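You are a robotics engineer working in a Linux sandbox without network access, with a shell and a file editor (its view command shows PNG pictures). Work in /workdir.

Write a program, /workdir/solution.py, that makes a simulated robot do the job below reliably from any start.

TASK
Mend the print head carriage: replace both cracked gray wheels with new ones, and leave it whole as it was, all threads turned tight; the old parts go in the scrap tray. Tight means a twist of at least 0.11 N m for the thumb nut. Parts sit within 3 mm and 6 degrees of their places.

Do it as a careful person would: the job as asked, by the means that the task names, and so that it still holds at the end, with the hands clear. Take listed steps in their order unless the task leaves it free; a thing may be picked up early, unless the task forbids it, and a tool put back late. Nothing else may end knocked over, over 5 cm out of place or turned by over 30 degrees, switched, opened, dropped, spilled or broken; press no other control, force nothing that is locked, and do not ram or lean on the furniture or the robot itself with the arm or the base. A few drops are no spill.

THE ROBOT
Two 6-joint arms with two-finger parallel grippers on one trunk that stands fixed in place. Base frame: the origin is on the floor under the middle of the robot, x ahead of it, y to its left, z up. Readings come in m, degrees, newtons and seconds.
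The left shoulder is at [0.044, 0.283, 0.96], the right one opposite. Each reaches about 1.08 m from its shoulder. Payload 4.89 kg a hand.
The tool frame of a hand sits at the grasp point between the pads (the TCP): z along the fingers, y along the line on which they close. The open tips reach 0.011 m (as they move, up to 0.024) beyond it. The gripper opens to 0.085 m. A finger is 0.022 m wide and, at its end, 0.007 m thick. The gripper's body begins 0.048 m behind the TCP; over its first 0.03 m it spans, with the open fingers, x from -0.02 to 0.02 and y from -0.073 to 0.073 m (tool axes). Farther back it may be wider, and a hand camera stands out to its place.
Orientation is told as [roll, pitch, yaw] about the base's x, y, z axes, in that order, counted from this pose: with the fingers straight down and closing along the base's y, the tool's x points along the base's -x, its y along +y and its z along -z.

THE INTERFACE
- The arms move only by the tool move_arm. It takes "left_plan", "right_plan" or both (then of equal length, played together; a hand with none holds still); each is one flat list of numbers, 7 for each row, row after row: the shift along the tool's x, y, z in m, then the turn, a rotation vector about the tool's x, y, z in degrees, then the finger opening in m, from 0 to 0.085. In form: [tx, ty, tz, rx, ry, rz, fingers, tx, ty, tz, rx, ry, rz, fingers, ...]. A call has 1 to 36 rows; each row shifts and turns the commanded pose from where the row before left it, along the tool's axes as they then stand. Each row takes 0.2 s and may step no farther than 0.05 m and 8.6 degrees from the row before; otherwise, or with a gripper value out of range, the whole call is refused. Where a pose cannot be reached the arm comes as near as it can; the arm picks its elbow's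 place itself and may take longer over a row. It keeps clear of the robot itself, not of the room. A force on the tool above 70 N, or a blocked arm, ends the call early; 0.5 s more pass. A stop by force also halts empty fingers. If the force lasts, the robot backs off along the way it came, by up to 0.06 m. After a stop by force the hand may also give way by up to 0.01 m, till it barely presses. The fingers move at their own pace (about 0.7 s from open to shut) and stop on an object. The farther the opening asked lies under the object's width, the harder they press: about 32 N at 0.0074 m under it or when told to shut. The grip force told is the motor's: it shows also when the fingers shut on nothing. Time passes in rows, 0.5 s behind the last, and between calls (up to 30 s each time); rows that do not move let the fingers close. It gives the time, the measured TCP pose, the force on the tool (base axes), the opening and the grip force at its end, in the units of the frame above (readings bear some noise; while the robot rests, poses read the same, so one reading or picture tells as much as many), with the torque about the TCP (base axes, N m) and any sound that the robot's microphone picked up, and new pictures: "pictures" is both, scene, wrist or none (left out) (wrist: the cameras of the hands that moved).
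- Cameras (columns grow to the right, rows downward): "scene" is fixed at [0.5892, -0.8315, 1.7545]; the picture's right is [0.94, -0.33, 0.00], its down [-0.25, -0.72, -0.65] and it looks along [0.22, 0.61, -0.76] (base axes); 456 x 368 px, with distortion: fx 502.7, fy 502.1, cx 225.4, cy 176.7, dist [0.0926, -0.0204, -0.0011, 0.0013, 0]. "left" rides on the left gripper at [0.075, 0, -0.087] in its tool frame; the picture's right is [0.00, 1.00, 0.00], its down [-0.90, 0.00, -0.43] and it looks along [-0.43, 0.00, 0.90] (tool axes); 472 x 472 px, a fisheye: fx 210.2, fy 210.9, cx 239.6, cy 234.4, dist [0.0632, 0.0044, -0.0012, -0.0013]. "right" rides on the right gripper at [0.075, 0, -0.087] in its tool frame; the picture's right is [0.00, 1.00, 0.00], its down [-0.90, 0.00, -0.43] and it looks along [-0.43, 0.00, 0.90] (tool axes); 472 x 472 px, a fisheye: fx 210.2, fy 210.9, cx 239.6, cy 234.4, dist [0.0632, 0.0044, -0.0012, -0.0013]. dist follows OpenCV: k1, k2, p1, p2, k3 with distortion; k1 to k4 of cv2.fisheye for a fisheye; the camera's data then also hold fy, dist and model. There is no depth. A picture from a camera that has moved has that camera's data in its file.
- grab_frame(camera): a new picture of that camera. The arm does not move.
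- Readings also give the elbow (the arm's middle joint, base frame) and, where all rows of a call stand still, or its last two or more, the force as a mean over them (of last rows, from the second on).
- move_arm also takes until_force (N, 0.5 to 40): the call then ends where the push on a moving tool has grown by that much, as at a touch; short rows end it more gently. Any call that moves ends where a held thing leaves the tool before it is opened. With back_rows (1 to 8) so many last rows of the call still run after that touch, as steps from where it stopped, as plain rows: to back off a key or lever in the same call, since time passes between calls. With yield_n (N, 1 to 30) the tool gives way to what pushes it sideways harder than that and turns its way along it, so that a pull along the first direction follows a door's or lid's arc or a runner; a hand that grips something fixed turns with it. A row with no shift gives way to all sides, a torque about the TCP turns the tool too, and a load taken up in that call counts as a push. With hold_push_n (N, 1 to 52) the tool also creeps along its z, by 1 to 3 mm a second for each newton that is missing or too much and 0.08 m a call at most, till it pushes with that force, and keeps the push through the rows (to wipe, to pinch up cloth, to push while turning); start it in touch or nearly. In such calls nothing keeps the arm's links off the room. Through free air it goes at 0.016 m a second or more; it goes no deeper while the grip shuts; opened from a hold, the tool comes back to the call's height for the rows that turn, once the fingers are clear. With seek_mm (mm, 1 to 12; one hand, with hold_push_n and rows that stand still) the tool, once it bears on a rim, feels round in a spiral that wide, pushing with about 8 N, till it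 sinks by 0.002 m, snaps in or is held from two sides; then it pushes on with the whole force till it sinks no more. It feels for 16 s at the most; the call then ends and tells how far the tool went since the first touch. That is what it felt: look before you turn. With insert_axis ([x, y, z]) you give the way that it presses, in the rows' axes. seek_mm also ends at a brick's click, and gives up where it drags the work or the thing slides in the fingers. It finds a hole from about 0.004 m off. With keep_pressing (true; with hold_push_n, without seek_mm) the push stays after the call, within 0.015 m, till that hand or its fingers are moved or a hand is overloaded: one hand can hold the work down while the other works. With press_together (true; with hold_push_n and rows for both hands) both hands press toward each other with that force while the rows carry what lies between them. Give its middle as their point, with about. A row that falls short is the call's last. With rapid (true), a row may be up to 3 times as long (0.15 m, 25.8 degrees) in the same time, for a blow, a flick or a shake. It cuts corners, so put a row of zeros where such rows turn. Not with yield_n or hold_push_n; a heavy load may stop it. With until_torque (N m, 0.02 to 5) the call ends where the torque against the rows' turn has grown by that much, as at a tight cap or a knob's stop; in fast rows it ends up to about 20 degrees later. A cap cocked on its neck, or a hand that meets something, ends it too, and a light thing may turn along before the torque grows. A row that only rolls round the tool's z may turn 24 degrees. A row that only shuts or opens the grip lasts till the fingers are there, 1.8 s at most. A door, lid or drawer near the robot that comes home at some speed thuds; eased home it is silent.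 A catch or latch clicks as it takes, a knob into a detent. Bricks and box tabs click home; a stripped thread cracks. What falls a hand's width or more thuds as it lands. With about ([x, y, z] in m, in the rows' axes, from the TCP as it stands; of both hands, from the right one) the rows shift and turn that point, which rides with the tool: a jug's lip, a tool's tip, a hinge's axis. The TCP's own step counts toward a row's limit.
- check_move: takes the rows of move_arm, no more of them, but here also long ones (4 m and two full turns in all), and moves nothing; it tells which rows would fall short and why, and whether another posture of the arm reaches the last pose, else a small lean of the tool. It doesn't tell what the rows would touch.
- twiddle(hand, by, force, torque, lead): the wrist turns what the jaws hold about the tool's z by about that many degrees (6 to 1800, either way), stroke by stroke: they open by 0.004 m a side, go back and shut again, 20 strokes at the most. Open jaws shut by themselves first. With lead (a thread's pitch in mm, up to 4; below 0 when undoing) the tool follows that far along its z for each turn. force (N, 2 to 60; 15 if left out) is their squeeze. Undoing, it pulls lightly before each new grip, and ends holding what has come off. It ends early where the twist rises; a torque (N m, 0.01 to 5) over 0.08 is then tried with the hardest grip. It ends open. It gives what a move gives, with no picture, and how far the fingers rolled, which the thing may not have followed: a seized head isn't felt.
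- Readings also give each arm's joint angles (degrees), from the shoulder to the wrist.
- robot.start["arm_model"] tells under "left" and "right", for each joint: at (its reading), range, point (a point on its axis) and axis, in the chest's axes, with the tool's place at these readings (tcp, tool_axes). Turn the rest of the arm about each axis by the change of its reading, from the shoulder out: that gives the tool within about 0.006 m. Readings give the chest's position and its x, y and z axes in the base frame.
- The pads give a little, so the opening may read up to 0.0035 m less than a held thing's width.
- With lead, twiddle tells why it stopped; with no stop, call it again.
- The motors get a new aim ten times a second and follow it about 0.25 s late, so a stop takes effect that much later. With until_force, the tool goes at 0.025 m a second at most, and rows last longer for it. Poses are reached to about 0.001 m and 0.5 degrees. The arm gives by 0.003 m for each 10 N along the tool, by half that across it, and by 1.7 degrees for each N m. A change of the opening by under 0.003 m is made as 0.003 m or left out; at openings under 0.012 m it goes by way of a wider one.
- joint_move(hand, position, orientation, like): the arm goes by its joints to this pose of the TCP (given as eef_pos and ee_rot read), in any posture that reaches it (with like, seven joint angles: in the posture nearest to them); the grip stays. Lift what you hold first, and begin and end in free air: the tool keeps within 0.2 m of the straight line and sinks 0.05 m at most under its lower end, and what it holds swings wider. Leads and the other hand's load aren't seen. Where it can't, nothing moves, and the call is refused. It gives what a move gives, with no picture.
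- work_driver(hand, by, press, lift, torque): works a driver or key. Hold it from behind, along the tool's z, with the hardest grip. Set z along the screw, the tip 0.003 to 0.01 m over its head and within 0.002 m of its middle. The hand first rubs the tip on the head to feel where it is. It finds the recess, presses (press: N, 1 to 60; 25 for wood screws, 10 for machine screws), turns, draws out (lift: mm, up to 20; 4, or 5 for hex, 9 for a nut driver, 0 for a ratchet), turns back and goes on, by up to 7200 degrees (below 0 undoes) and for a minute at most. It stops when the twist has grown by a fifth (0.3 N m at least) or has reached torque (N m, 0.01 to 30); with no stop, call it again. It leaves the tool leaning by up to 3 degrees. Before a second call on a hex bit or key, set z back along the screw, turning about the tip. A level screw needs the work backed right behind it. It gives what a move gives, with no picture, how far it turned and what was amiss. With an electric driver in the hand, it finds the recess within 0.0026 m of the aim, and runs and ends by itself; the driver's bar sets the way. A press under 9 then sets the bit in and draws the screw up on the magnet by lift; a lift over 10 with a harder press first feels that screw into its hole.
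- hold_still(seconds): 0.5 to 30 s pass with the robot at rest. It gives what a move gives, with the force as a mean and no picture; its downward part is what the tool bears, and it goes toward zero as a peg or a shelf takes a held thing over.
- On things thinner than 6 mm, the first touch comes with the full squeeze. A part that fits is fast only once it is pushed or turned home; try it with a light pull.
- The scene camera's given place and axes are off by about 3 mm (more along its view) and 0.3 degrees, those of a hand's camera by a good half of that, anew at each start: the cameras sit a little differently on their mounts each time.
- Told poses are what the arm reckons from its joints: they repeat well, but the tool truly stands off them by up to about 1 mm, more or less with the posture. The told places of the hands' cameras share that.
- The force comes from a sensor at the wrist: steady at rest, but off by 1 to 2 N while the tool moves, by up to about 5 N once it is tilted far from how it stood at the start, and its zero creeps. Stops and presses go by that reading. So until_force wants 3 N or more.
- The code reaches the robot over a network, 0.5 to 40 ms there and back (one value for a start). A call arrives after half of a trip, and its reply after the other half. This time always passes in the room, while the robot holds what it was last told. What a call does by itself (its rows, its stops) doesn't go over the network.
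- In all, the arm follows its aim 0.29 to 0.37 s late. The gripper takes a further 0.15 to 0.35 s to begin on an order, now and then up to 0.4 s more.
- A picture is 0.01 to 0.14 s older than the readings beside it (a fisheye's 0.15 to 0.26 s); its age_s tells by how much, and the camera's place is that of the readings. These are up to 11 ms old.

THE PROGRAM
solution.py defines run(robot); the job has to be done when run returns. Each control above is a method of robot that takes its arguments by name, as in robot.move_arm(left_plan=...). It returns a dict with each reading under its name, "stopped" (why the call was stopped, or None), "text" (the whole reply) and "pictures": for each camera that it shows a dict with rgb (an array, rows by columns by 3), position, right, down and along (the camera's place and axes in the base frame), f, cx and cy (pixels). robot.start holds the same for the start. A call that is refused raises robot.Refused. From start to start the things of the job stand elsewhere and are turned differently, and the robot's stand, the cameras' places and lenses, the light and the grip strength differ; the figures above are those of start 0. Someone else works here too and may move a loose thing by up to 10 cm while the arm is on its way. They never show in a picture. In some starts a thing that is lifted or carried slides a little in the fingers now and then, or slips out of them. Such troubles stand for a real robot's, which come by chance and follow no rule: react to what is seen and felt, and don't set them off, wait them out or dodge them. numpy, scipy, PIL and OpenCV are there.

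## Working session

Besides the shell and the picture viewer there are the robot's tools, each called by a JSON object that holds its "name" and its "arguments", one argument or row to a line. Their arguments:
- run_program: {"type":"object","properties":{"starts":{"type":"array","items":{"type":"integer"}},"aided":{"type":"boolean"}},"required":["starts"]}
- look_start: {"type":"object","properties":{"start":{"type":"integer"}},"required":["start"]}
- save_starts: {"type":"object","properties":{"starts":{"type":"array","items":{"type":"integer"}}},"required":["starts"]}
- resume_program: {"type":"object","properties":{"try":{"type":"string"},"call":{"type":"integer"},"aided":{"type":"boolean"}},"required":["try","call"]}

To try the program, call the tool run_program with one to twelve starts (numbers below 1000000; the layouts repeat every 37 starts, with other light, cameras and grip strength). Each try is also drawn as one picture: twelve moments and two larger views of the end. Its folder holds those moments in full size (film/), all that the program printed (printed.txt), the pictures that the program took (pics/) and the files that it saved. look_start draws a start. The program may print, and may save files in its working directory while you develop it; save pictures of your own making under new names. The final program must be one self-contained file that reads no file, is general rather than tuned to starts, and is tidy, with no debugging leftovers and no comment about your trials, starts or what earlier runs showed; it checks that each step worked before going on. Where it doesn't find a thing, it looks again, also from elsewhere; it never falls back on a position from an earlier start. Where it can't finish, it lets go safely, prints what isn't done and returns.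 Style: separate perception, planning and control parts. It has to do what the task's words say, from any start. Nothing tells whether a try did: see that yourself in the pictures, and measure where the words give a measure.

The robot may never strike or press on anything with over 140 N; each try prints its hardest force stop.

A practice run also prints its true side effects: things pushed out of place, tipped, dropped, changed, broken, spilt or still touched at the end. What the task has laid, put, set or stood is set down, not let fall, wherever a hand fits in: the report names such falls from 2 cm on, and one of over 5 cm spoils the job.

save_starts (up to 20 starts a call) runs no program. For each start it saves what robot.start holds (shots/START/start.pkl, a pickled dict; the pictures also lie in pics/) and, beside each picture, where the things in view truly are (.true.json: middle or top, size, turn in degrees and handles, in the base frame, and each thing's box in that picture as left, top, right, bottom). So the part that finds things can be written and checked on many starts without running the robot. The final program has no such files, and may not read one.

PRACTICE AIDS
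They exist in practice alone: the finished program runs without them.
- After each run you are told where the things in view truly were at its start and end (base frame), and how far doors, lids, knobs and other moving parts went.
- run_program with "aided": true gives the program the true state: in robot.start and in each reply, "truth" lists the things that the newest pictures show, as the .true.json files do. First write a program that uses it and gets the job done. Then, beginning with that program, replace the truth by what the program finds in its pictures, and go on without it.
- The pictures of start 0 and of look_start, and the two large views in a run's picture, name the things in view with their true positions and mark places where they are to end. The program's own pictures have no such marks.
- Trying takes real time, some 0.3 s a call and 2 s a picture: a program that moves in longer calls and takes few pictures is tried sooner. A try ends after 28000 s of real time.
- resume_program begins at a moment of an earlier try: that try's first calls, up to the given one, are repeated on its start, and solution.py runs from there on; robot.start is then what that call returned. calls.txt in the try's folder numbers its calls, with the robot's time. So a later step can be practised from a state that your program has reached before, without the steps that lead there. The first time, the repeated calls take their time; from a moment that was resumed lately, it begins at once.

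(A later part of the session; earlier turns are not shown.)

{"name": "run_program", "arguments": {
  "starts": [1,3,16,0,21,9],
  "aided": true
}}

```text
start 1: the program ran to its end; ended at 288 s after 172 calls; force stops 0; side effects: none; picture: runs/009_start1/film.png
truly, at the start (base frame, m): print head carriage middle [0.775, 0.24, 0.769], turned -67.0 degrees; brass spacer middle [0.782, 0.273, 0.754], turned -67.0 degrees; roller wheel middle [0.64, 0.278, 0.745], turned -27.0 degrees; aluminum spacer middle [0.782, 0.273, 0.775], turned -67.0 degrees; brass spacer middle [0.804, 0.222, 0.754], turned -67.0 degrees; roller wheel middle [0.824, 0.379, 0.745], turned 76.0 degrees; brass spacer middle [0.756, 0.232, 0.754], turned -67.0 degrees; roller wheel middle [0.756, 0.232, 0.764], turned -67.0 degrees; aluminum spacer middle [0.756, 0.232, 0.775], turned -67.0 degrees; front plate middle [0.775, 0.24, 0.79], turned -67.0 degrees; thumb nut middle [0.782, 0.273, 0.79], turned -67.0 degrees; thumb nut middle [0.804, 0.222, 0.79], turned -67.0 degrees; thumb nut middle [0.756, 0.232, 0.79], turned -67.0 degrees; cracked gray wheel middle [0.782, 0.273, 0.764], turned -67.0 degrees; cracked gray wheel middle [0.804, 0.222, 0.764], turned -67.0 degrees; scrap tray inside top [0.79, -0.04, 0.744], turned -90.0 degrees
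truly, at the end (base frame, m): print head carriage middle [0.773, 0.246, 0.769], turned -25.0 degrees; brass spacer middle [0.756, 0.277, 0.754], turned -26.0 degrees; roller wheel middle [0.64, 0.278, 0.745], turned -27.0 degrees; aluminum spacer middle [0.756, 0.277, 0.775], turned -26.0 degrees; brass spacer middle [0.807, 0.252, 0.754], turned -25.0 degrees; roller wheel middle [0.824, 0.379, 0.745], turned 76.0 degrees; brass spacer middle [0.764, 0.227, 0.754], turned -25.0 degrees; roller wheel middle [0.764, 0.227, 0.764], turned -25.0 degrees; aluminum spacer middle [0.764, 0.227, 0.775], turned -24.0 degrees; front plate middle [0.773, 0.246, 0.79], turned -25.0 degrees; thumb nut middle [0.795, 0.11, 0.746], turned 48.0 degrees; thumb nut middle [0.715, 0.35, 0.746], turned -104.0 degrees; thumb nut middle [0.764, 0.228, 0.791], turned -17.0 degrees; cracked gray wheel middle [0.756, 0.277, 0.764], turned -26.0 degrees; cracked gray wheel middle [0.807, 0.252, 0.764], turned -25.0 degrees; scrap tray inside top [0.79, -0.04, 0.744], turned -90.0 degrees
z56.8 F [ 1.4 -0.2  3.6] T0.02 w10.6 gf0  dF 3.5 off [-0.65 -0.52]
[115 t186 r486]   stroke z57.7 F [ 0.9 -1.   4.1] T0.01 w10.6 gf0  dF 4.0 off [-0.25 -0.02]
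[117 t194 r514]   stroke z58.4 F [ 0.6 -0.7  3.3] T0.00 w10.6 gf1  dF 2.9 off [-0.05  0.18]
[119 t202 r544]   stroke z59.0 F [ 2.5 -0.2  5.7] T0.02 w10.6 gf0  dF 6.2 off [ 0.35 -0.02]
[121 t211 r575]   stroke z59.8 F [1.1 2.  3.7] T0.01 w10.6 gf0  dF 3.6 off [0.25 0.18]
[123 t219 r607]   stroke z60.2 F [-0.4  0.5  4.6] T-0.03 w10.6 gf0  dF 4.8 off [-0.05 -0.32]
[125 t227 r633]   stroke z60.9 F [1.4 0.  4. ] T0.00 w10.6 gf0  dF 3.9 off [0.05 0.48]
[127 t235 r656]   stroke z61.0 F [ 1.  -0.3  3.7] T0.02 w10.6 gf0  dF 3.8 off [-0.05  0.38]
    tops [56.2 56.8 57.7 58.4 59.  59.8 60.2 60.9 61. ]
    frame moved [1.85 0.5 ] 1.17 share 0.80
[139 t247 r665] around nut z50.9 F [ 0.1  1.1 -0.6] T0.00 w33.7 gf0 
[141 t249 r671] gripped z50.9 F [ 0.3  0.7 -0.5] T0.00 w26.1 gf27 
[143 t251 r687] lift6 z57.5 F [-0.1  1.5 -0.9] T0.00 w26.1 gf27  dF [-0.2  0.4 -0.3]
[144 t252 r690] lifted z75.6 F [ 0.6  0.5 -0.4] T0.00 w26.1 gf27  dF [ 0.5 -0.6  0.2]
[146 t254 r692] carried z75.4 F [ 1.   1.  -0.6] T0.00 w26.1 gf27 
[149 t258 r696] set z1.8 F [0.5 0.8 0.2] T0.01 w26.1 gf27 stopped in row 6 (left hand): the force on the tool changed by as much as was asked; the commanded pose now lies on the row's line, as far along as the tool got 0.0017999999999999891
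    frame moved [ 0.69 -0.28] -0.56 share 0.86
[164 t275 r707] at nut z46.9 F [0.  0.6 0.3] T0.02 w32.0 gf0 
[166 t278 r722] pushed z46.4 F [-4.7  0.9 19.2] T0.00 w26.1 gf29 
[167 t280 r748] turned z43.0 F [-1.2 -1.2 11.2] T-0.14 w25.1 gf29 
[169 t284 r765] opened z47.5 F [ 0.3  0.9 -0.4] T-0.02 w32.0 gf0 
    frame moved [-0.95  3.96] 16.20 share 0.07
Traceback (most recent call last):
  File "solution.py", line 464, in run
    try: job(e,A,c,car)
         ~~~^^^^^^^^^^^
  File "solution.py", line 485, in job
    h,h0=e.spin(k,-1,top,9 if a==0 else 3,0.002 if a==0 else 0.003)
         ~~~~~~^^^^^^^^^^^^^^^^^^^^^^^^^^^^^^^^^^^^^^^^^^^^^^^^^^^^
  File "solution.py", line 396, in spin
    A=s.arm; s.up(); A.opening=0.010; xy=s.frame(k)
                                         ~~~~~~~^^^
  File "solution.py", line 375, in frame
    else: raise RuntimeError('lost carriage')
          ^^^^^^^^^^^^^^^^^^^^^^^^^^^^^^^^^^^
RuntimeError: lost carriage
FAILED lost carriage
[('settle', 4, [-0.16, 0.28, -0.2]), ('settle', 4, [0.47, 0.12, 0.0]), ('settle', 4, [0.4, 0.83, -0.3])]

start 3: the program ran to its end; ended at 527 s after 337 calls; force stops 0; side effects: xc worn0 is still touched; picture: runs/009_start3/film.png
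truly, at the start (base frame, m): print head carriage middle [0.66, 0.13, 0.769], turned -61.0 degrees; brass spacer middle [0.664, 0.164, 0.754], turned -61.0 degrees; roller wheel middle [0.81, 0.269, 0.745], turned 52.0 degrees; roller wheel middle [0.633, 0.395, 0.745], turned -95.0 degrees; aluminum spacer middle [0.691, 0.115, 0.775], turned -61.0 degrees; roller wheel middle [0.642, 0.12, 0.764], turned -61.0 degrees; aluminum spacer middle [0.642, 0.12, 0.775], turned -61.0 degrees; front plate middle [0.66, 0.13, 0.79], turned -61.0 degrees; thumb nut middle [0.664, 0.164, 0.79], turned -61.0 degrees; thumb nut middle [0.691, 0.115, 0.79], turned -61.0 degrees; thumb nut middle [0.642, 0.12, 0.79], turned -61.0 degrees; cracked gray wheel middle [0.664, 0.164, 0.764], turned -61.0 degrees; cracked gray wheel middle [0.691, 0.115, 0.764], turned -61.0 degrees; scrap tray inside top [0.79, -0.14, 0.744], turned -90.0 degrees; scrap tray middle [0.79, -0.14, 0.751], turned -90.0 degrees
truly, at the end (base frame, m): print head carriage middle [0.657, 0.137, 0.769], turned -51.0 degrees; brass spacer middle [0.656, 0.171, 0.754], turned -52.0 degrees; roller wheel middle [0.81, 0.269, 0.745], turned 52.0 degrees; aluminum spacer middle [0.68, 0.438, 0.745], turned -49.0 degrees; brass spacer middle [0.69, 0.127, 0.754], turned -51.0 degrees; roller wheel middle [0.633, 0.395, 0.745], turned -95.0 degrees; aluminum spacer middle [0.662, -0.182, 0.745], turned -53.0 degrees; roller wheel middle [0.641, 0.124, 0.764], turned -52.0 degrees; aluminum spacer middle [0.641, 0.124, 0.775], turned -52.0 degrees; front plate middle [0.653, 0.273, 0.749], turned -53.0 degrees; thumb nut middle [0.66, -0.061, 0.746], turned 12.0 degrees; thumb nut middle [0.661, -0.001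, 0.746], turned -58.0 degrees; thumb nut middle [0.659, -0.12, 0.746], turned -37.0 degrees; cracked gray wheel middle [0.656, 0.172, 0.819], turned -53.0 degrees; cracked gray wheel middle [0.662, 0.499, 0.745], turned -52.0 degrees; scrap tray inside top [0.79, -0.14, 0.744], turned -90.0 degrees
 commanded pose now lies on the row's line, as far along as the tool got 0.002200000000000056
    frame moved [0.16 0.22] 0.05 share 0.90
[281 t461 r1195] around spacer z31.8 F [ 1.  -0.2  0.2] T0.01 w19.5 gf0 
[283 t463 r1198] gripped z31.9 F [ 1.5 -0.1  0.1] T0.01 w11.2 gf23 
[285 t465 r1203] lift6 z37.9 F [0.9 0.5 0. ] T-0.01 w11.2 gf23  dF [-0.1  0.7 -0.2]
[286 t467 r1206] lifted z74.4 F [ 0.9 -0.4 -0.5] T0.00 w11.2 gf22  dF [-0.1 -0.2 -0.7]
[288 t470 r1210] carried z75.1 F [ 0.1 -0.3  0.2] T0.00 w11.2 gf23 
[291 t473 r1214] set z1.9 F [0.7 0.  1.3] T0.01 w11.2 gf23 stopped in row 6 (left hand): the force on the tool changed by as much as was asked; the commanded pose now lies on the row's line, as far along as the tool got 0.001899999999999978
    frame moved [-0.23 -0.29] 0.38 share 0.92
[306 t490 r1225] around wheel z20.2 F [ 0.8 -0.3 -0.2] T0.00 w32.3 gf0 
[308 t492 r1228] gripped z20.2 F [ 0.9 -0.1 -0.1] T0.00 w23.2 gf21 
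[310 t494 r1231] lift6 z27.0 F [ 0.1  0.1 -1. ] T0.00 w23.2 gf20  dF [-0.7  0.4 -0.8]
[311 t497 r1235] lifted z75.4 F [ 0.9 -0.4 -0.8] T-0.01 w23.2 gf20  dF [ 0.1 -0.1 -0.6]
[313 t500 r1239] carried z73.2 F [ 0.   0.  -0.3] T0.00 w23.2 gf20 
[316 t503 r1243] set z1.3 F [ 0.9 -0.7  1.3] T0.02 w23.2 gf20 stopped in row 6 (left hand): the force on the tool changed by as much as was asked; the commanded pose now lies on the row's line, as far along as the tool got 0.0013000000000000442
    frame moved [0.62 0.31] 0.30 share 0.90
[331 t520 r1253] around wheel z20.8 F [0.5 0.  0.3] T-0.01 w31.7 gf0 
[333 t521 r1255] gripped z20.8 F [0.5 0.1 0.5] T-0.01 w23.2 gf22 
[335 t524 r1258] lift6 z26.3 F [ 0.1 -0.6  0.3] T-0.02 w23.2 gf22  dF [-0.4 -0.6  0. ]
[336 t527 r1261] lifted z75.8 F [ 0.3 -0.1 -0.8] T0.00 w23.2 gf22  dF [-0.2 -0.1 -1.1]
Traceback (most recent call last):
  File "solution.py", line 464, in run
    try: job(e,A,c,car)
         ~~~^^^^^^^^^^^
  File "solution.py", line 493, in job
    for k in range(2): assert e.take_off(WHEEL,k); old.append(e.set_down(WHEEL,spot(0)))
                                                                               ~~~~^^^
  File "solution.py", line 480, in spot
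    g=min(G,key=lambda g:distance(g,c)); obs.append((g,0.055+r)); return g
ValueError: min() iterable argument is empty
FAILED min() iterable argument is empty
[('settle', 4, [-0.16, -0.12, -0.5]), ('settle', 4, [-0.32, 0.16, 0.2]), ('settle', 4, [-0.69, 0.6, 0.1]), ('settle', 4, [0.43, -0.58, 0.2]), ('settle', 4, [0.61, -0.35, 0.0])]

start 16: the program ran to its end; ended at 1075 s after 722 calls; force stops 0; side effects: none; picture: runs/009_start16/film.png
truly, at the start (base frame, m): print head carriage middle [0.773, 0.07, 0.769], turned -98.0 degrees; roller wheel middle [0.924, 0.175, 0.745], turned -133.0 degrees; roller wheel middle [0.729, 0.276, 0.745], turned -14.0 degrees; roller wheel middle [0.753, 0.073, 0.764], turned -98.0 degrees; front plate middle [0.773, 0.07, 0.79], turned -98.0 degrees; thumb nut middle [0.797, 0.096, 0.79], turned -98.0 degrees; thumb nut middle [0.789, 0.04, 0.79], turned -98.0 degrees; thumb nut middle [0.753, 0.073, 0.79], turned -98.0 degrees; cracked gray wheel middle [0.797, 0.096, 0.764], turned -98.0 degrees; cracked gray wheel middle [0.789, 0.04, 0.764], turned -98.0 degrees; scrap tray inside top [0.89, -0.09, 0.744], turned -90.0 degrees
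truly, at the end (base frame, m): print head carriage middle [0.77, 0.056, 0.769], turned -112.0 degrees; roller wheel middle [0.924, 0.175, 0.745], turned -133.0 degrees; aluminum spacer middle [0.78, 0.064, 0.756], turned -139.0 degrees; roller wheel middle [0.799, 0.074, 0.764], turned 36.0 degrees; aluminum spacer middle [0.778, 0.022, 0.775], turned -123.0 degrees; roller wheel middle [0.751, 0.064, 0.764], turned -112.0 degrees; aluminum spacer middle [0.751, 0.063, 0.775], turned -112.0 degrees; front plate middle [0.772, 0.057, 0.789], turned -112.0 degrees; thumb nut middle [0.8, 0.074, 0.791], turned 13.0 degrees; thumb nut middle [0.778, 0.022, 0.792], turned 160.0 degrees; thumb nut middle [0.746, -0.145, 0.746], turned -29.0 degrees; cracked gray wheel middle [0.753, 0.341, 0.745], turned -84.0 degrees; cracked gray wheel middle [0.778, 0.022, 0.764], turned -113.0 degrees; scrap tray inside top [0.89, -0.09, 0.744], turned -90.0 degrees; scrap tray middle [0.89, -0.09, 0.751], turned -90.0 degrees; leaflet middle [1.132, 0.224, 0.873], turned -74.0 degrees
 1.3  4.6] T0.02 w10.4 gf0  dF 4.9 off [-0.26  0.1 ]
[660 t1003 r2420]   stroke z56.6 F [-0.8  0.9  4.6] T0.03 w10.4 gf1  dF 4.8 off [-0.06  0.2 ]
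    tops [61.3 60.6 60.2 59.4 59.1 58.5 57.8 57.1 56.5 56.6]
    frame moved [-3.35 -1.2 ] -8.66 share 0.78
[674 t1020 r2443] pushed z48.8 F [-4.9  1.9 18.4] T-0.01 w26.0 gf36 
[675 t1021 r2449] turned z48.9 F [-0.6  0.5  0.9] T-0.07 w26.0 gf36 stopped in row 2 (left hand): the torque grew by the amount asked; the commanded pose is now the measured one 0.5
[676 t1022 r2456] rest z48.9 F [-0.7  0.4 -0.3] T-0.05 w26.0 gf36 
[677 t1023 r2462] more z48.9 F [-0.3  0.2  1.8] T0.08 w26.0 gf36  1.9
[678 t1024 r2469] more z48.7 F [-0.3  0.   2.2] T0.08 w26.0 gf36  3.3
[679 t1026 r2476] more z48.7 F [-0.5  0.2  2. ] T0.09 w26.0 gf36  5.0
[680 t1026 r2481] unpushed z48.7 F [-0.2  0.1 -0.2] T0.05 w26.0 gf36 
    frame moved [-0.78  0.8 ] -2.00 share 0.77
    truth [('thumb', 0.8, 0.074, 0.791, 0), ('thumb', 0.778, 0.022, 0.792, 0), ('thumb', 0.746, -0.145, 0.746, 0)]
[692 t1040 r2493] grip1 z2.5 F [-0.9  0.4 -0.2] T-0.01 w14.8 gf0 
[700 t1050 r2498] grip2 z3.2 F [ 0.1  0.8 -0.4] T0.01 w14.8 gf0  [-0.7  0.2  0.7]
    frame moved [0.14 0.14] -0.03 share 0.72
[710 t1064 r2507] INSERT nut z48.4 F [-0.3  0.7 -0.2] T0.01 w14.8 gf0  off 0 [-0.  0.] under -1.0 seat 49.0
    truth [('thumb', 0.8, 0.074, 0.791, 0), ('thumb', 0.778, 0.022, 0.792, 0), ('thumb', 0.746, -0.145, 0.746, 0)]
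    frame moved [0.01 0.16] 0.04 share 0.71
[721 t1074 r2515] touch z58.9 F [ 0.   0.6 -0.2] T0.03 w9.6 gf0  None
Traceback (most recent call last):
  File "solution.py", line 464, in run
    try: job(e,A,c,car)
         ~~~^^^^^^^^^^^
  File "solution.py", line 508, in job
    h,h0=e.spin(k,1,0.061,9); e.tighten(k,h); e.frame(k)
         ~~~~~~^^^^^^^^^^^^^
  File "solution.py", line 399, in spin
    A.play([A.row(down=-0.003)]); A.settle(s.tcp(xy,h+0.003)); h0=h; tops=[h]; flat=0
                                                    ~^~~~~~
TypeError: unsupported operand type(s) for +: 'NoneType' and 'float'
FAILED unsupported operand type(s) for +: 'NoneType' and 'float'
[('settle', 4, [0.04, 0.99, -0.2]), ('settle', 4, [-0.17, -0.11, -0.6]), ('settle', 4, [-0.02, 0.34, 0.1]), ('settle', 4, [0.18, -0.01, 0.0]), ('settle', 4, [-0.06, 0.33, -0.7]), ('settle', 4, [0.31, 0.03, -0.2]), ('settle', 4, [0.16, -0.39, 0.2]), ('settle', 4, [0.05, 0.07, 0.7]), ('settle', 4, [-0.28, -0.13, -0.7]), ('settle', 4, [0.44, 0.4, 0.1]), ('settle', 4, [0.01, 0.28, -0.3])]

start 0: the program ran to its end; ended at 15 s after 14 calls; force stops 0; side effects: none; picture: runs/009_start0/film.png
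truly, at the start (base frame, m): print head carriage middle [0.835, -0.085, 0.769], turned -93.0 degrees; roller wheel middle [0.754, 0.113, 0.745], turned -133.0 degrees; roller wheel middle [0.866, 0.218, 0.745], turned 111.0 degrees; roller wheel middle [0.815, -0.084, 0.764], turned -93.0 degrees; front plate middle [0.835, -0.085, 0.79], turned -93.0 degrees; thumb nut middle [0.857, -0.058, 0.79], turned -93.0 degrees; thumb nut middle [0.854, -0.114, 0.79], turned -93.0 degrees; thumb nut middle [0.815, -0.084, 0.79], turned -93.0 degrees; cracked gray wheel middle [0.857, -0.058, 0.764], turned -93.0 degrees; cracked gray wheel middle [0.854, -0.114, 0.764], turned -93.0 degrees; scrap tray inside top [0.84, -0.24, 0.744], turned -90.0 degrees; scrap tray middle [0.84, -0.24, 0.751], turned -90.0 degrees
truly, at the end (base frame, m): print head carriage middle [0.835, -0.085, 0.769], turned -93.0 degrees; roller wheel middle [0.754, 0.113, 0.745], turned -133.0 degrees; roller wheel middle [0.866, 0.218, 0.745], turned 111.0 degrees; roller wheel middle [0.815, -0.084, 0.764], turned -93.0 degrees; front plate middle [0.835, -0.085, 0.79], turned -93.0 degrees; thumb nut middle [0.857, -0.058, 0.79], turned -93.0 degrees; thumb nut middle [0.854, -0.114, 0.79], turned -93.0 degrees; thumb nut middle [0.815, -0.084, 0.79], turned -93.0 degrees; cracked gray wheel middle [0.857, -0.058, 0.764], turned -93.0 degrees; cracked gray wheel middle [0.854, -0.114, 0.764], turned -93.0 degrees; scrap tray inside top [0.84, -0.24, 0.744], turned -90.0 degrees; scrap tray middle [0.84, -0.24, 0.751], turned -90.0 degrees; leaflet middle [1.1, -0.024, 0.873], turned -71.0 degrees
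cal Pose(xy=array([ 0.84, -0.09]), yaw=np.float64(-93.21229403179817)) [ 1.85  0.65  1.13 -1.98 -1.85 -1.6 ] [0.24 0.09] 0.9058113321819806
Traceback (most recent call last):
  File "solution.py", line 464, in run
    try: job(e,A,c,car)
         ~~~^^^^^^^^^^^
  File "solution.py", line 481, in job
    ps=spot(0.025); nuts=[]
  File "solution.py", line 480, in spot
    g=min(G,key=lambda g:distance(g,c)); obs.append((g,0.055+r)); return g
ValueError: min() iterable argument is empty
FAILED min() iterable argument is empty
[]

start 21: the program ran to its end; ended at 522 s after 341 calls; force stops 0; side effects: none; picture: runs/009_start21/film.png
truly, at the start (base frame, m): print head carriage middle [0.791, 0.255, 0.769], turned -110.0 degrees; roller wheel middle [0.661, 0.169, 0.745], turned 102.0 degrees; aluminum spacer middle [0.819, 0.274, 0.775], turned -110.0 degrees; roller wheel middle [0.824, 0.032, 0.745], turned 19.0 degrees; roller wheel middle [0.771, 0.262, 0.764], turned -110.0 degrees; aluminum spacer middle [0.771, 0.262, 0.775], turned -110.0 degrees; front plate middle [0.79, 0.255, 0.79], turned -110.0 degrees; thumb nut middle [0.819, 0.274, 0.79], turned -110.0 degrees; thumb nut middle [0.8, 0.222, 0.79], turned -110.0 degrees; thumb nut middle [0.771, 0.262, 0.79], turned -110.0 degrees; cracked gray wheel middle [0.819, 0.274, 0.764], turned -110.0 degrees; cracked gray wheel middle [0.8, 0.222, 0.764], turned -110.0 degrees; scrap tray inside top [0.708, 0.048, 0.744], turned 172.0 degrees; scrap tray middle [0.708, 0.048, 0.751], turned 172.0 degrees
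truly, at the end (base frame, m): print head carriage middle [0.789, 0.249, 0.769], turned -105.0 degrees; roller wheel middle [0.661, 0.169, 0.745], turned 102.0 degrees; aluminum spacer middle [0.813, -0.034, 0.745], turned -103.0 degrees; brass spacer middle [0.801, 0.217, 0.754], turned -105.0 degrees; roller wheel middle [0.824, 0.032, 0.745], turned 19.0 degrees; roller wheel middle [0.769, 0.255, 0.764], turned -105.0 degrees; aluminum spacer middle [0.769, 0.254, 0.775], turned -105.0 degrees; front plate middle [0.783, 0.408, 0.749], turned -104.0 degrees; thumb nut middle [0.732, 0.467, 0.746], turned 88.0 degrees; thumb nut middle [0.813, 0.127, 0.746], turned -168.0 degrees; cracked gray wheel middle [0.815, 0.271, 0.764], turned -105.0 degrees; cracked gray wheel middle [0.811, 0.547, 0.745], turned -104.0 degrees; scrap tray inside top [0.708, 0.048, 0.744], turned 172.0 degrees; scrap tray middle [0.708, 0.048, 0.751], turned 172.0 degrees; leaflet middle [1.105, 0.05, 0.873], turned -97.0 degrees
4 t435 r1035] lifted z74.8 F [ 0.9  0.8 -0.5] T-0.01 w11.2 gf28  dF [ 0.2  0.8 -0.7]
[266 t437 r1038] carried z74.3 F [ 1.1 -0.1  0.4] T0.01 w11.2 gf29 
[269 t441 r1042] set z2.6 F [1.1 0.8 0.9] T0.01 w11.2 gf29 stopped in row 6 (left hand): the force on the tool changed by as much as was asked; the commanded pose now lies on the row's line, as far along as the tool got 0.002600000000000012
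    frame moved [ 0.01 -0.04] -0.20 share 0.91
[284 t457 r1053] around spacer z31.8 F [0.6 0.4 0.3] T0.01 w20.3 gf0 
[286 t458 r1055] gripped z31.9 F [0.9 0.6 0.2] T0.01 w11.6 gf27 
[288 t460 r1058] lift6 z38.1 F [ 1.2 -0.2 -0.8] T0.00 w11.6 gf26  dF [ 0.6 -0.6 -1.1]
[289 t462 r1061] lifted z74.7 F [ 0.9 -0.2  0.3] T0.00 w11.6 gf26  dF [ 0.3 -0.6  0. ]
[291 t465 r1064] carried z74.8 F [1.3 0.8 0.9] T0.00 w11.6 gf26 
[294 t469 r1068] set z1.7 F [ 1.6 -0.1  0. ] T0.02 w11.6 gf26 stopped in row 6 (left hand): the force on the tool changed by as much as was asked; the commanded pose now lies on the row's line, as far along as the tool got 0.0017000000000000001
    frame moved [-0.91 -0.75] -0.12 share 0.91
[309 t485 r1079] around wheel z20.9 F [0.6 0.4 0.3] T0.01 w32.5 gf0 
[311 t487 r1083] gripped z21.1 F [0.5 0.9 2.9] T-0.01 w23.2 gf33 
[313 t489 r1087] lift6 z26.5 F [ 1.6  0.4 -0.3] T-0.01 w23.2 gf33  dF [ 1.   0.  -0.6]
[314 t492 r1090] lifted z75.7 F [1.3 0.6 0. ] T-0.02 w23.2 gf33  dF [ 0.7  0.2 -0.3]
[316 t495 r1093] carried z73.8 F [ 0.9 -0.1  0.7] T0.01 w23.2 gf33 
[319 t498 r1097] set z2.3 F [ 1.2 -0.5  1.4] T0.02 w23.2 gf34 stopped in row 6 (left hand): the force on the tool changed by as much as was asked; the commanded pose now lies on the row's line, as far along as the tool got 0.002300000000000045
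    frame moved [-0.68  0.79] -0.74 share 0.92
[334 t514 r1106] around wheel z21.0 F [ 1.2 -0.3  0.7] T0.00 w32.5 gf0 
[336 t516 r1109] gripped z21.0 F [ 1.  -0.3  0.6] T0.00 w23.2 gf27 
[338 t518 r1112] lift6 z26.3 F [ 1.2  1.2 -1. ] T-0.01 w23.2 gf27  dF [ 0.   1.5 -1.7]
Traceback (most recent call last):
  File "solution.py", line 464, in run
    try: job(e,A,c,car)
         ~~~^^^^^^^^^^^
  File "solution.py", line 493, in job
    for k in range(2): assert e.take_off(WHEEL,k); old.append(e.set_down(WHEEL,spot(0)))
                              ~~~~~~~~~~^^^^^^^^^
AssertionError
FAILED 
[('settle', 4, [-0.95, 0.04, 0.1]), ('settle', 4, [-0.01, -0.24, -0.4]), ('settle', 4, [0.52, 0.09, 0.4]), ('settle', 4, [0.36, 0.53, -0.1]), ('settle', 4, [-0.02, 0.12, -0.1])]

start 9: the program ran to its end; ended at 1274 s after 857 calls; force stops 0; side effects: none; picture: runs/009_start9/film.png
truly, at the start (base frame, m): print head carriage middle [0.786, 0.245, 0.769], turned -44.0 degrees; brass spacer middle [0.78, 0.279, 0.754], turned -44.0 degrees; roller wheel middle [0.695, 0.081, 0.745], turned -169.0 degrees; aluminum spacer middle [0.78, 0.279, 0.775], turned -44.0 degrees; roller wheel middle [0.773, 0.378, 0.745], turned -26.0 degrees; brass spacer middle [0.772, 0.23, 0.754], turned -44.0 degrees; roller wheel middle [0.772, 0.23, 0.764], turned -44.0 degrees; aluminum spacer middle [0.772, 0.23, 0.775], turned -44.0 degrees; front plate middle [0.786, 0.245, 0.79], turned -44.0 degrees; thumb nut middle [0.78, 0.279, 0.79], turned -44.0 degrees; thumb nut middle [0.82, 0.24, 0.79], turned -44.0 degrees; thumb nut middle [0.772, 0.23, 0.79], turned -44.0 degrees; cracked gray wheel middle [0.78, 0.279, 0.764], turned -44.0 degrees; cracked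 gray wheel middle [0.82, 0.24, 0.764], turned -44.0 degrees; scrap tray inside top [0.79, -0.09, 0.744], turned -90.0 degrees; scrap tray middle [0.79, -0.09, 0.751], turned -90.0 degrees
truly, at the end (base frame, m): print head carriage middle [0.77, 0.212, 0.769], turned -45.0 degrees; brass spacer middle [0.765, 0.246, 0.754], turned -45.0 degrees; roller wheel middle [0.667, 0.145, 0.745], turned -170.0 degrees; aluminum spacer middle [0.764, 0.246, 0.775], turned -36.0 degrees; roller wheel middle [0.765, 0.245, 0.764], turned 84.0 degrees; aluminum spacer middle [0.804, 0.206, 0.764], turned -52.0 degrees; brass spacer middle [0.756, 0.197, 0.754], turned -43.0 degrees; roller wheel middle [0.756, 0.197, 0.764], turned -43.0 degrees; aluminum spacer middle [0.755, 0.197, 0.775], turned -43.0 degrees; front plate middle [0.771, 0.211, 0.79], turned -46.0 degrees; thumb nut middle [0.765, 0.246, 0.791], turned 36.0 degrees; thumb nut middle [0.804, 0.206, 0.791], turned 141.0 degrees; thumb nut middle [0.756, 0.197, 0.791], turned -92.0 degrees; cracked gray wheel middle [0.807, 0.505, 0.745], turned -32.0 degrees; scrap tray inside top [0.79, -0.09, 0.744], turned -90.0 degrees; leaflet middle [1.055, 0.226, 0.873], turned -71.0 degrees
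 turned z47.2 F [ 0.4  0.3 -0.4] T-0.01 w26.0 gf37 stopped in row 19 (left hand): the torque grew by the amount asked; the commanded pose is now the measured one 48.9
[808 t1215 r2751] rest z47.2 F [-0.3  0.5 -0.6] T0.01 w26.0 gf37 
[809 t1216 r2762] more z47.2 F [ 0.   0.7 -0.7] T0.06 w26.0 gf37  50.2
[810 t1217 r2773] more z47.2 F [-0.4  0.6 -1.2] T0.06 w26.0 gf37  51.7
[811 t1219 r2782] more z47.2 F [-0.5  0.7 -0.9] T0.05 w26.0 gf37  53.2
[812 t1220 r2790] unpushed z47.2 F [-0.3  0.7 -0.7] T0.06 w26.0 gf36 
    frame moved [ 1.91 -1.33] -4.55 share 0.71
    frame moved [0.18 0.  ] -0.03 share 0.71
[826 t1234 r2803] at nut z47.4 F [-0.2  0.7 -0.3] T0.02 w32.0 gf0 
[828 t1236 r2813] pushed z47.3 F [-4.7  1.6 17.6] T0.02 w25.2 gf37 
[829 t1239 r2829] turned z46.8 F [ 1.5  0.7 15.8] T-0.25 w25.2 gf37 
[831 t1241 r2838] opened z47.5 F [ 0.3  0.6 -1.1] T0.01 w32.4 gf0 
    frame moved [-4.26  3.09] 14.93 share 0.70
[844 t1256 r2854] pushed z47.5 F [-5.1  1.7 19.2] T0.03 w26.0 gf37 
[845 t1260 r2885] turned z46.7 F [-0.3  1.1  0.6] T0.05 w26.0 gf36 stopped in row 18 (left hand): the torque grew by the amount asked; the commanded pose is now the measured one 47.9
[846 t1261 r2896] rest z46.7 F [-0.4  1.  -0.1] T0.06 w26.0 gf37 
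[847 t1262 r2906] more z46.7 F [ 0.4  1.1 -0.9] T0.06 w26.0 gf37  49.1
[848 t1264 r2917] more z46.7 F [-0.1  0.2 -0.1] T0.07 w26.0 gf37  50.5
[849 t1265 r2927] more z46.7 F [ 0.1  0.4 -0.8] T0.05 w26.0 gf37  52.0
[850 t1266 r2936] unpushed z46.7 F [ 0.1  0.9 -0.7] T0.05 w26.0 gf37 
    frame moved [ 2.01 -1.7 ] -6.14 share 0.71
    truth [('brass', 0.765, 0.246, 0.754, 0), ('rolle', 0.667, 0.145, 0.745, 0), ('alumi', 0.764, 0.246, 0.775, 0), ('rolle', 0.765, 0.245, 0.764, 0), ('brass', 0.756, 0.197, 0.754, 0), ('rolle', 0.756, 0.197, 0.764, 0), ('alumi', 0.755, 0.197, 0.775, 0), ('front', 0.771, 0.211, 0.79, 5), ('thumb', 0.765, 0.246, 0.791, 0), ('thumb', 0.804, 0.206, 0.791, 0), ('thumb', 0.756, 0.197, 0.791, 0), ('crack', 0.726, 0.526, 0.745, 0), ('crack', 0.807, 0.505, 0.745, 0)]
[('settle', 4, [0.49, -0.39, -0.5]), ('settle', 4, [-0.79, 0.12, -0.2]), ('settle', 4, [-0.15, 0.22, 0.2]), ('settle', 4, [0.83, -0.07, -0.5]), ('settle', 4, [0.11, -0.34, -0.9]), ('settle', 4, [0.43, -0.03, 0.7]), ('settle', 4, [-0.7, 0.1, -0.1]), ('settle', 4, [0.22, 0.14, 0.0]), ('settle', 4, [-0.46, -0.42, -0.4]), ('settle', 4, [-0.2, 0.6, 0.0]), ('settle', 4, [0.73, -0.21, -0.6]), ('settle', 4, [-0.22, 0.65, -0.3]), ('settle', 4, [-0.99, -0.24, -0.6])]
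```

```bash
cd /workdir; sed -e 's/stopped in row \([0-9]*\).*got [0-9.]*/STOP\1/; s/stopped in row \([0-9]*\).*measured one/TQ\1/' runs/009_start9/printed.txt | grep -v -e 'stroke' -e truth -e carried -e ' set ' -e lifted -e gripped -e 'around ' | cut -c1-130 | head -150
```

```text
cal Pose(xy=array([0.79, 0.24]), yaw=np.float64(-43.832280273392875)) [ 0.78  1.72  2.46 -5.34  2.54  0.76] [0.19 0.16] 0.90952281
    frame moved [-0.22 -0.17] 0.13 share 0.70
[24 t31 r21] at nut z47.1 F [-0.1  0.2  0.2] T0.01 w31.6 gf0 
[26 t33 r36] pushed z47.1 F [-4.9  1.  18.5] T0.00 w25.2 gf37 
[27 t36 r51] turned z47.3 F [-0.9  2.  18.2] T-0.01 w25.2 gf37 
[29 t38 r61] opened z47.2 F [-0.1  0.2 -0.5] T0.02 w32.4 gf0 
    frame moved [-2.08 -1.01] -0.65 share 0.70
[37 t48 r71] touch z56.0 F [0.1 0.1 1. ] T0.00 w10.4 gf0 STOP4
    tops [56.  56.9 57.7 58.6 59.4 59.9 60.8 60.9]
table felt -0.0001999999999999849
    frame moved [-1.09 -1.91] 0.47 share 0.71
[71 t124 r331] lift6 z57.3 F [ 0.   0.1 -0.1] T0.02 w25.2 gf33  dF [ 0.1 -0.1  0. ]
    frame moved [-0.11 -1.1 ] -0.91 share 0.75
[92 t148 r353] at nut z47.4 F [ 0.4  0.1 -0.3] T0.01 w32.4 gf0 
[94 t150 r368] pushed z47.3 F [-4.8  0.6 19.8] T0.02 w25.2 gf36 
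[95 t153 r384] turned z46.6 F [ 1.1  3.3 17.2] T-0.02 w25.2 gf37 
[97 t155 r394] opened z48.0 F [ 0.1  0.  -0.5] T0.02 w32.4 gf0 
    frame moved [-0.14 -1.  ] 2.17 share 0.75
[105 t166 r404] touch z56.3 F [0.  0.1 1.1] T0.01 w10.4 gf0 STOP5
    tops [56.3 56.9 57.5 58.2 58.8 59.3 60.  61.  60.9]
    frame moved [ 1.8  -0.82] 3.38 share 0.75
[141 t250 r704] lift6 z56.9 F [ 0.   0.4 -0.6] T0.01 w25.6 gf34  dF [-0.2 -0.3 -0.5]
    frame moved [-0.73 -0.66] 0.77 share 0.88
[162 t274 r722] at nut z47.5 F [ 0.3  0.3 -0.6] T0.00 w32.4 gf0 
[164 t277 r736] pushed z47.5 F [-5.4  0.8 19.4] T0.00 w26.0 gf36 
[165 t279 r754] turned z44.4 F [ 0.1  1.7 13.8] T0.01 w25.2 gf37 
[167 t283 r772] opened z47.4 F [ 0.2  0.2 -0.5] T0.01 w32.0 gf0 
    frame moved [-1.03 -2.59] 0.34 share 0.88
[175 t292 r779] touch z56.4 F [0.5 0.6 0.5] T0.01 w10.0 gf0 STOP5
    tops [56.4 57.  57.4 58.  58.9 59.3 60.4 60.9 61.1]
    frame moved [-2.83 -0.97] 6.07 share 0.86
[211 t378 r1082] lift6 z57.7 F [ 0.2  0.4 -1.6] T-0.01 w26.0 gf36  dF [ 0.1  0.  -1.4]
    frame moved [-0.21 -0.09] -0.27 share 0.74
[236 t405 r1110] lift6 z54.5 F [ 0.1  0.4 -1.6] T0.01 w14.0 gf34  dF [-0.4 -0.1 -1. ]
    frame moved [0.04 0.9 ] 0.05 share 0.91
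[261 t432 r1136] lift6 z37.6 F [-0.1  0.9 -1.2] T0.02 w11.2 gf31  dF [ 0.   0.1 -0.5]
    frame moved [ 0.55 -1.67] -1.22 share 0.89
[286 t460 r1164] lift6 z38.0 F [ 0.1  0.9 -1.6] T0.00 w11.2 gf28  dF [-0.3  0.2 -0.8]
    frame moved [-0.54 -0.72] 0.73 share 0.92
[311 t490 r1191] lift6 z26.6 F [-0.2  0.7 -1. ] T-0.01 w23.1 gf37  dF [-0.3  0.  -0.2]
    frame moved [-0.24 -0.79] -0.80 share 0.87
[336 t519 r1219] lift6 z26.6 F [ 0.1  0.3 -1.7] T0.00 w23.1 gf30  dF [-0.5  0.7 -0.6]
MODE 0
[364 t555 r1249] grip1 z2.3 F [ 0.1  0.7 -0.7] T0.00 w14.0 gf0 
[372 t565 r1254] grip2 z1.8 F [ 0.2  0.7 -0.8] T0.01 w14.0 gf0  [-0.2  0.2 -0.5]
    frame moved [-0.48 -1.11] 0.78 share 0.94
[382 t577 r1262] INSERT wheel z18.0 F [ 0.1  0.7 -0.6] T0.02 w14.0 gf0  off 0 [-0. -0.] under -1.0 seat 19.0
[397 t592 r1272] grip1 z1.9 F [ 0.   1.1 -0.4] T0.00 w24.1 gf32 
[405 t602 r1278] grip2 z2.4 F [ 0.4  0.8 -1.1] T0.00 w24.1 gf33  [-0.3 -0.1  0.5]
    frame moved [0.36 0.11] 0.38 share 0.90
[415 t612 r1289] INSERT wheel z60.9 F [0.3 1.  0.3] T0.02 w24.1 gf33 STOP3off 1.5 [-0.56 -1.39] under 58.9 seat 19.0
    frame moved [-0.04  0.04] -0.48 share 0.89
[424 t620 r1298] INSERT wheel z60.7 F [-0.2  1.1  0.1] T0.02 w24.1 gf33 STOP3off 1.0 [ 0.82 -0.57] under 58.7 seat 19.0
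    frame moved [-0.1  -0.04] 0.00 share 0.90
[433 t631 r1310] INSERT wheel z21.4 F [ 0.6  0.7 -0.3] T0.02 w24.1 gf32 STOP16off 0.6 [0.58 0.15] under 19.4 seat 19.0
[445 t644 r1320] grip1 z1.9 F [ 0.4  0.5 -1. ] T0.00 w11.2 gf32 
[453 t654 r1326] grip2 z2.1 F [ 0.7  0.9 -0.8] T0.01 w11.2 gf29  [ 0.9 -0.2  0.2]
    frame moved [-0.87 -1.02] 0.80 share 0.94
[463 t664 r1339] INSERT spacer z59.5 F [ 0.4  0.9 -1.1] T0.01 w11.2 gf28 STOP4off 0 [ 0. -0.] under 57.5 seat 30.0
[464 t683 r1409] SEEK z20.7 F [2.1 1.1 6. ] T0.01 w11.2 gf29  [-0.5  -1.05]
t: 683.0
left_eef_pos: [0.8113, 0.2297, 0.7852]
left_ee_rot: [0.3, -0.5, -17.2]
left_force: [2.1, 1.1, 6.0]
left_mean force: [0.1, 0.57, 5.71]
left_wrist_torque: [-0.11, -0.05, 0.01]
left_grip_width: 0.0112
left_grasp_force: 28.8
left_joint angles: [4.3, 50.3, 0.0, 71.3, 122.2, 90.1, -12.9]
left_elbow: [0.3861, 0.3889, 1.2308]
right_eef_pos: [0.5002, -0.5497, 0.9991]
right_ee_rot: [0.1, 0.0, 0.0]

[466 t686 r1417] after seek z25.1 F [-0.1  0.6 -1.7] T0.00 w11.2 gf28  under -1.0
[478 t697 r1428] grip1 z1.8 F [ 0.2  0.8 -1.2] T0.00 w11.2 gf28 
[483 t704 r1433] grip2 z2.2 F [-0.2  0.8 -1.5] T0.02 w11.2 gf28  [0.  0.  0.4]
    frame moved [-3.41 -1.61] -0.82 share 0.87
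[493 t714 r1447] INSERT spacer z60.1 F [ 0.   0.8 -1.4] T0.01 w11.2 gf28 STOP3off 1.5 [-0.71  1.32] under 58.1 seat 30.0
    frame moved [-0.7  -0.06] 0.29 share 0.91
[502 t723 r1462] INSERT spacer z32.0 F [-0.4  1.   0.1] T0.01 w11.2 gf27 STOP12off 1.0 [0.43 0.9 ] under 30.0 seat 30.0
[514 t736 r1472] grip1 z6.8 F [ 0.3  0.8 -1.2] T0.02 w24.1 gf37 
[522 t745 r1479] grip2 z6.9 F [ 0.   0.7 -1.1] T0.01 w14.0 gf34  [0.3 0.8 0.1]
    frame moved [0.02 0.18] 0.41 share 0.74
[532 t754 r1490] INSERT plate z65.6 F [ 0.2  1.  -0.5] T0.01 w14.0 gf34 STOP3off 0 [ 0. -0.] under 58.6 seat 41.0
[533 t759 r1502] SEEK z47.3 F [0.3 0.3 0.9] T0.02 w14.0 gf34 TQ2 [1.76 0.8 ]
t: 758.8
left_eef_pos: [0.7803, 0.2362, 0.8118]
left_ee_rot: [0.1, 0.6, 57.5]
left_force: [0.3, 0.3, 0.9]
left_mean force: [-0.32, 0.79, 4.03]
left_wrist_torque: [-0.07, 0.12, 0.02]
left_grip_width: 0.014
left_grasp_force: 33.7
left_joint angles: [3.8, 44.8, 0.0, 77.1, 121.5, 89.5, 61.3]
left_elbow: [0.358, 0.3931, 1.262]
right_eef_pos: [0.5003, -0.5495, 0.9991]
right_ee_rot: [0.0, 0.0, 0.0]
right
[535 t761 r1509] after seek z47.5 F [ 0.7  0.8 -0.3] T0.02 w14.0 gf34 STOP1under 40.5
[547 t771 r1519] grip1 z2.2 F [ 0.   0.7 -1.3] T0.00 w25.2 gf35 
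[555 t782 r1525] grip2 z2.5 F [ 0.7  0.9 -1.3] T0.01 w25.2 gf33  [-0.6 -0.2  0.3]
    frame moved [-0.87 -1.6 ] -0.44 share 0.93
[565 t791 r1539] INSERT nut z60.1 F [ 0.   0.6 -0.2] T0.01 w25.2 gf34 STOP4off 0 [0. 0.] under 57.6 seat 49.0
[566 t794 r1553] SEEK z51.8 F [ 0.2  0.2 -0.2] T0.02 w25.2 gf32 TQ2 [ 0.64 -0.92]
t: 793.5
left_eef_pos: [0.8075, 0.2264, 0.8163]
left_ee_rot: [0.3, 0.1, -16.5]
left_force: [0.2, 0.2, -0.2]
left_mean force: [-0.69, 1.0, 4.16]
left_wrist_torque: [-0.06, 0.07, 0.02]
left_grip_width: 0.0252
left_grasp_force: 32.5
left_joint angles: [4.6, 48.0, 0.0, 70.4, 118.4, 90.3, -11.9]
left_elbow: [0.374, 0.3881, 1.245]
right_eef_pos: [0.5003, -0.5494, 0.9991]
right_ee_rot: [0.0, 0.0, 0.0]
ri
[568 t796 r1567] after seek z51.7 F [ 0.1  0.3 -0.8] T0.01 w25.2 gf33 STOP2under 49.2
    frame moved [-0.17 -1.5 ] -1.29 share 0.86
[579 t808 r1582] touch z61.0 F [ 0.2  0.7 -0.4] T0.02 w10.4 gf0 STOP5
    tops [61.  60.4 59.7 59.1 58.5 57.8 56.9 56.1 56. ]
    frame moved [-0.92 -0.51] -6.76 share 0.85
[613 t892 r1827] pushed z36.3 F [-3.1 -0.2 24.4] T0.06 w25.6 gf37 
[614 t893 r1830] turned z36.4 F [0.4 0.9 2.3] T-0.10 w25.6 gf37 TQ2 0.5
[615 t894 r1834] rest z36.4 F [0.6 1.5 1.9] T-0.07 w25.6 gf37 
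[616 t895 r1838] more z36.4 F [1.  0.3 1.6] T0.05 w25.6 gf37  1.7
[617 t896 r1841] more z36.4 F [0.4 1.  1.7] T0.09 w25.6 gf38  3.0
[618 t898 r1845] more z36.4 F [0.6 0.4 2.2] T0.10 w25.6 gf36  4.5
[619 t899 r1847] unpushed z36.4 F [ 0.5  0.6 -0.7] T0.06 w25.6 gf37 
    frame moved [-2.67 -5.33] 0.48 share 0.86
[631 t911 r1861] grip1 z2.7 F [ 0.2  0.6 -1. ] T0.02 w25.2 gf34 
[639 t922 r1867] grip2 z2.5 F [ 0.3  0.3 -0.9] T0.00 w25.2 gf33  [-0.2  0.6 -0.2]
    frame moved [ 0.49 -0.23] -0.14 share 0.76
[649 t931 r1880] INSERT nut z60.9 F [0.1 0.7 0.1] T0.02 w25.2 gf33 STOP3off 1.5 [-0.14 -1.49] under 58.4 seat 49.0
    frame moved [0.14 0.36] -0.16 share 0.77
[658 t939 r1891] INSERT nut z60.8 F [-0.4  0.5  0. ] T0.01 w25.2 gf33 STOP4off 1.0 [ 0.7  -0.72] under 58.3 seat 49.0
    frame moved [-0.21 -0.28] 0.14 share 0.76
[667 t947 r1903] INSERT nut z59.3 F [ 0.1  1.1 -0.1] T0.02 w25.2 gf33 STOP4off 0.6 [0.02 0.6 ] under 56.8 seat 49.0
    frame moved [ 0.01 -0.1 ] 0.08 share 0.77
[676 t954 r1915] INSERT nut z60.8 F [0.2 0.5 0.5] T0.03 w25.2 gf33 STOP3off 0 [-0.  0.] under 58.3 seat 49.0
[677 t960 r1946] SEEK z51.5 F [0.1 0.5 1. ] T0.03 w25.2 gf33 TQ2 [-0.08  0.05]
t: 960.1
left_eef_pos: [0.7607, 0.2514, 0.816]
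left_ee_rot: [0.0, 0.2, 123.8]
left_force: [0.1, 0.5, 1.0]
left_mean force: [-0.47, 1.01, 6.43]
left_wrist_torque: [-0.05, 0.02, 0.03]
left_grip_width: 0.0252
left_grasp_force: 32.8
left_joint angles: [2.8, 41.7, 0.0, 82.4, 124.2, 89.8, 126.6]
```

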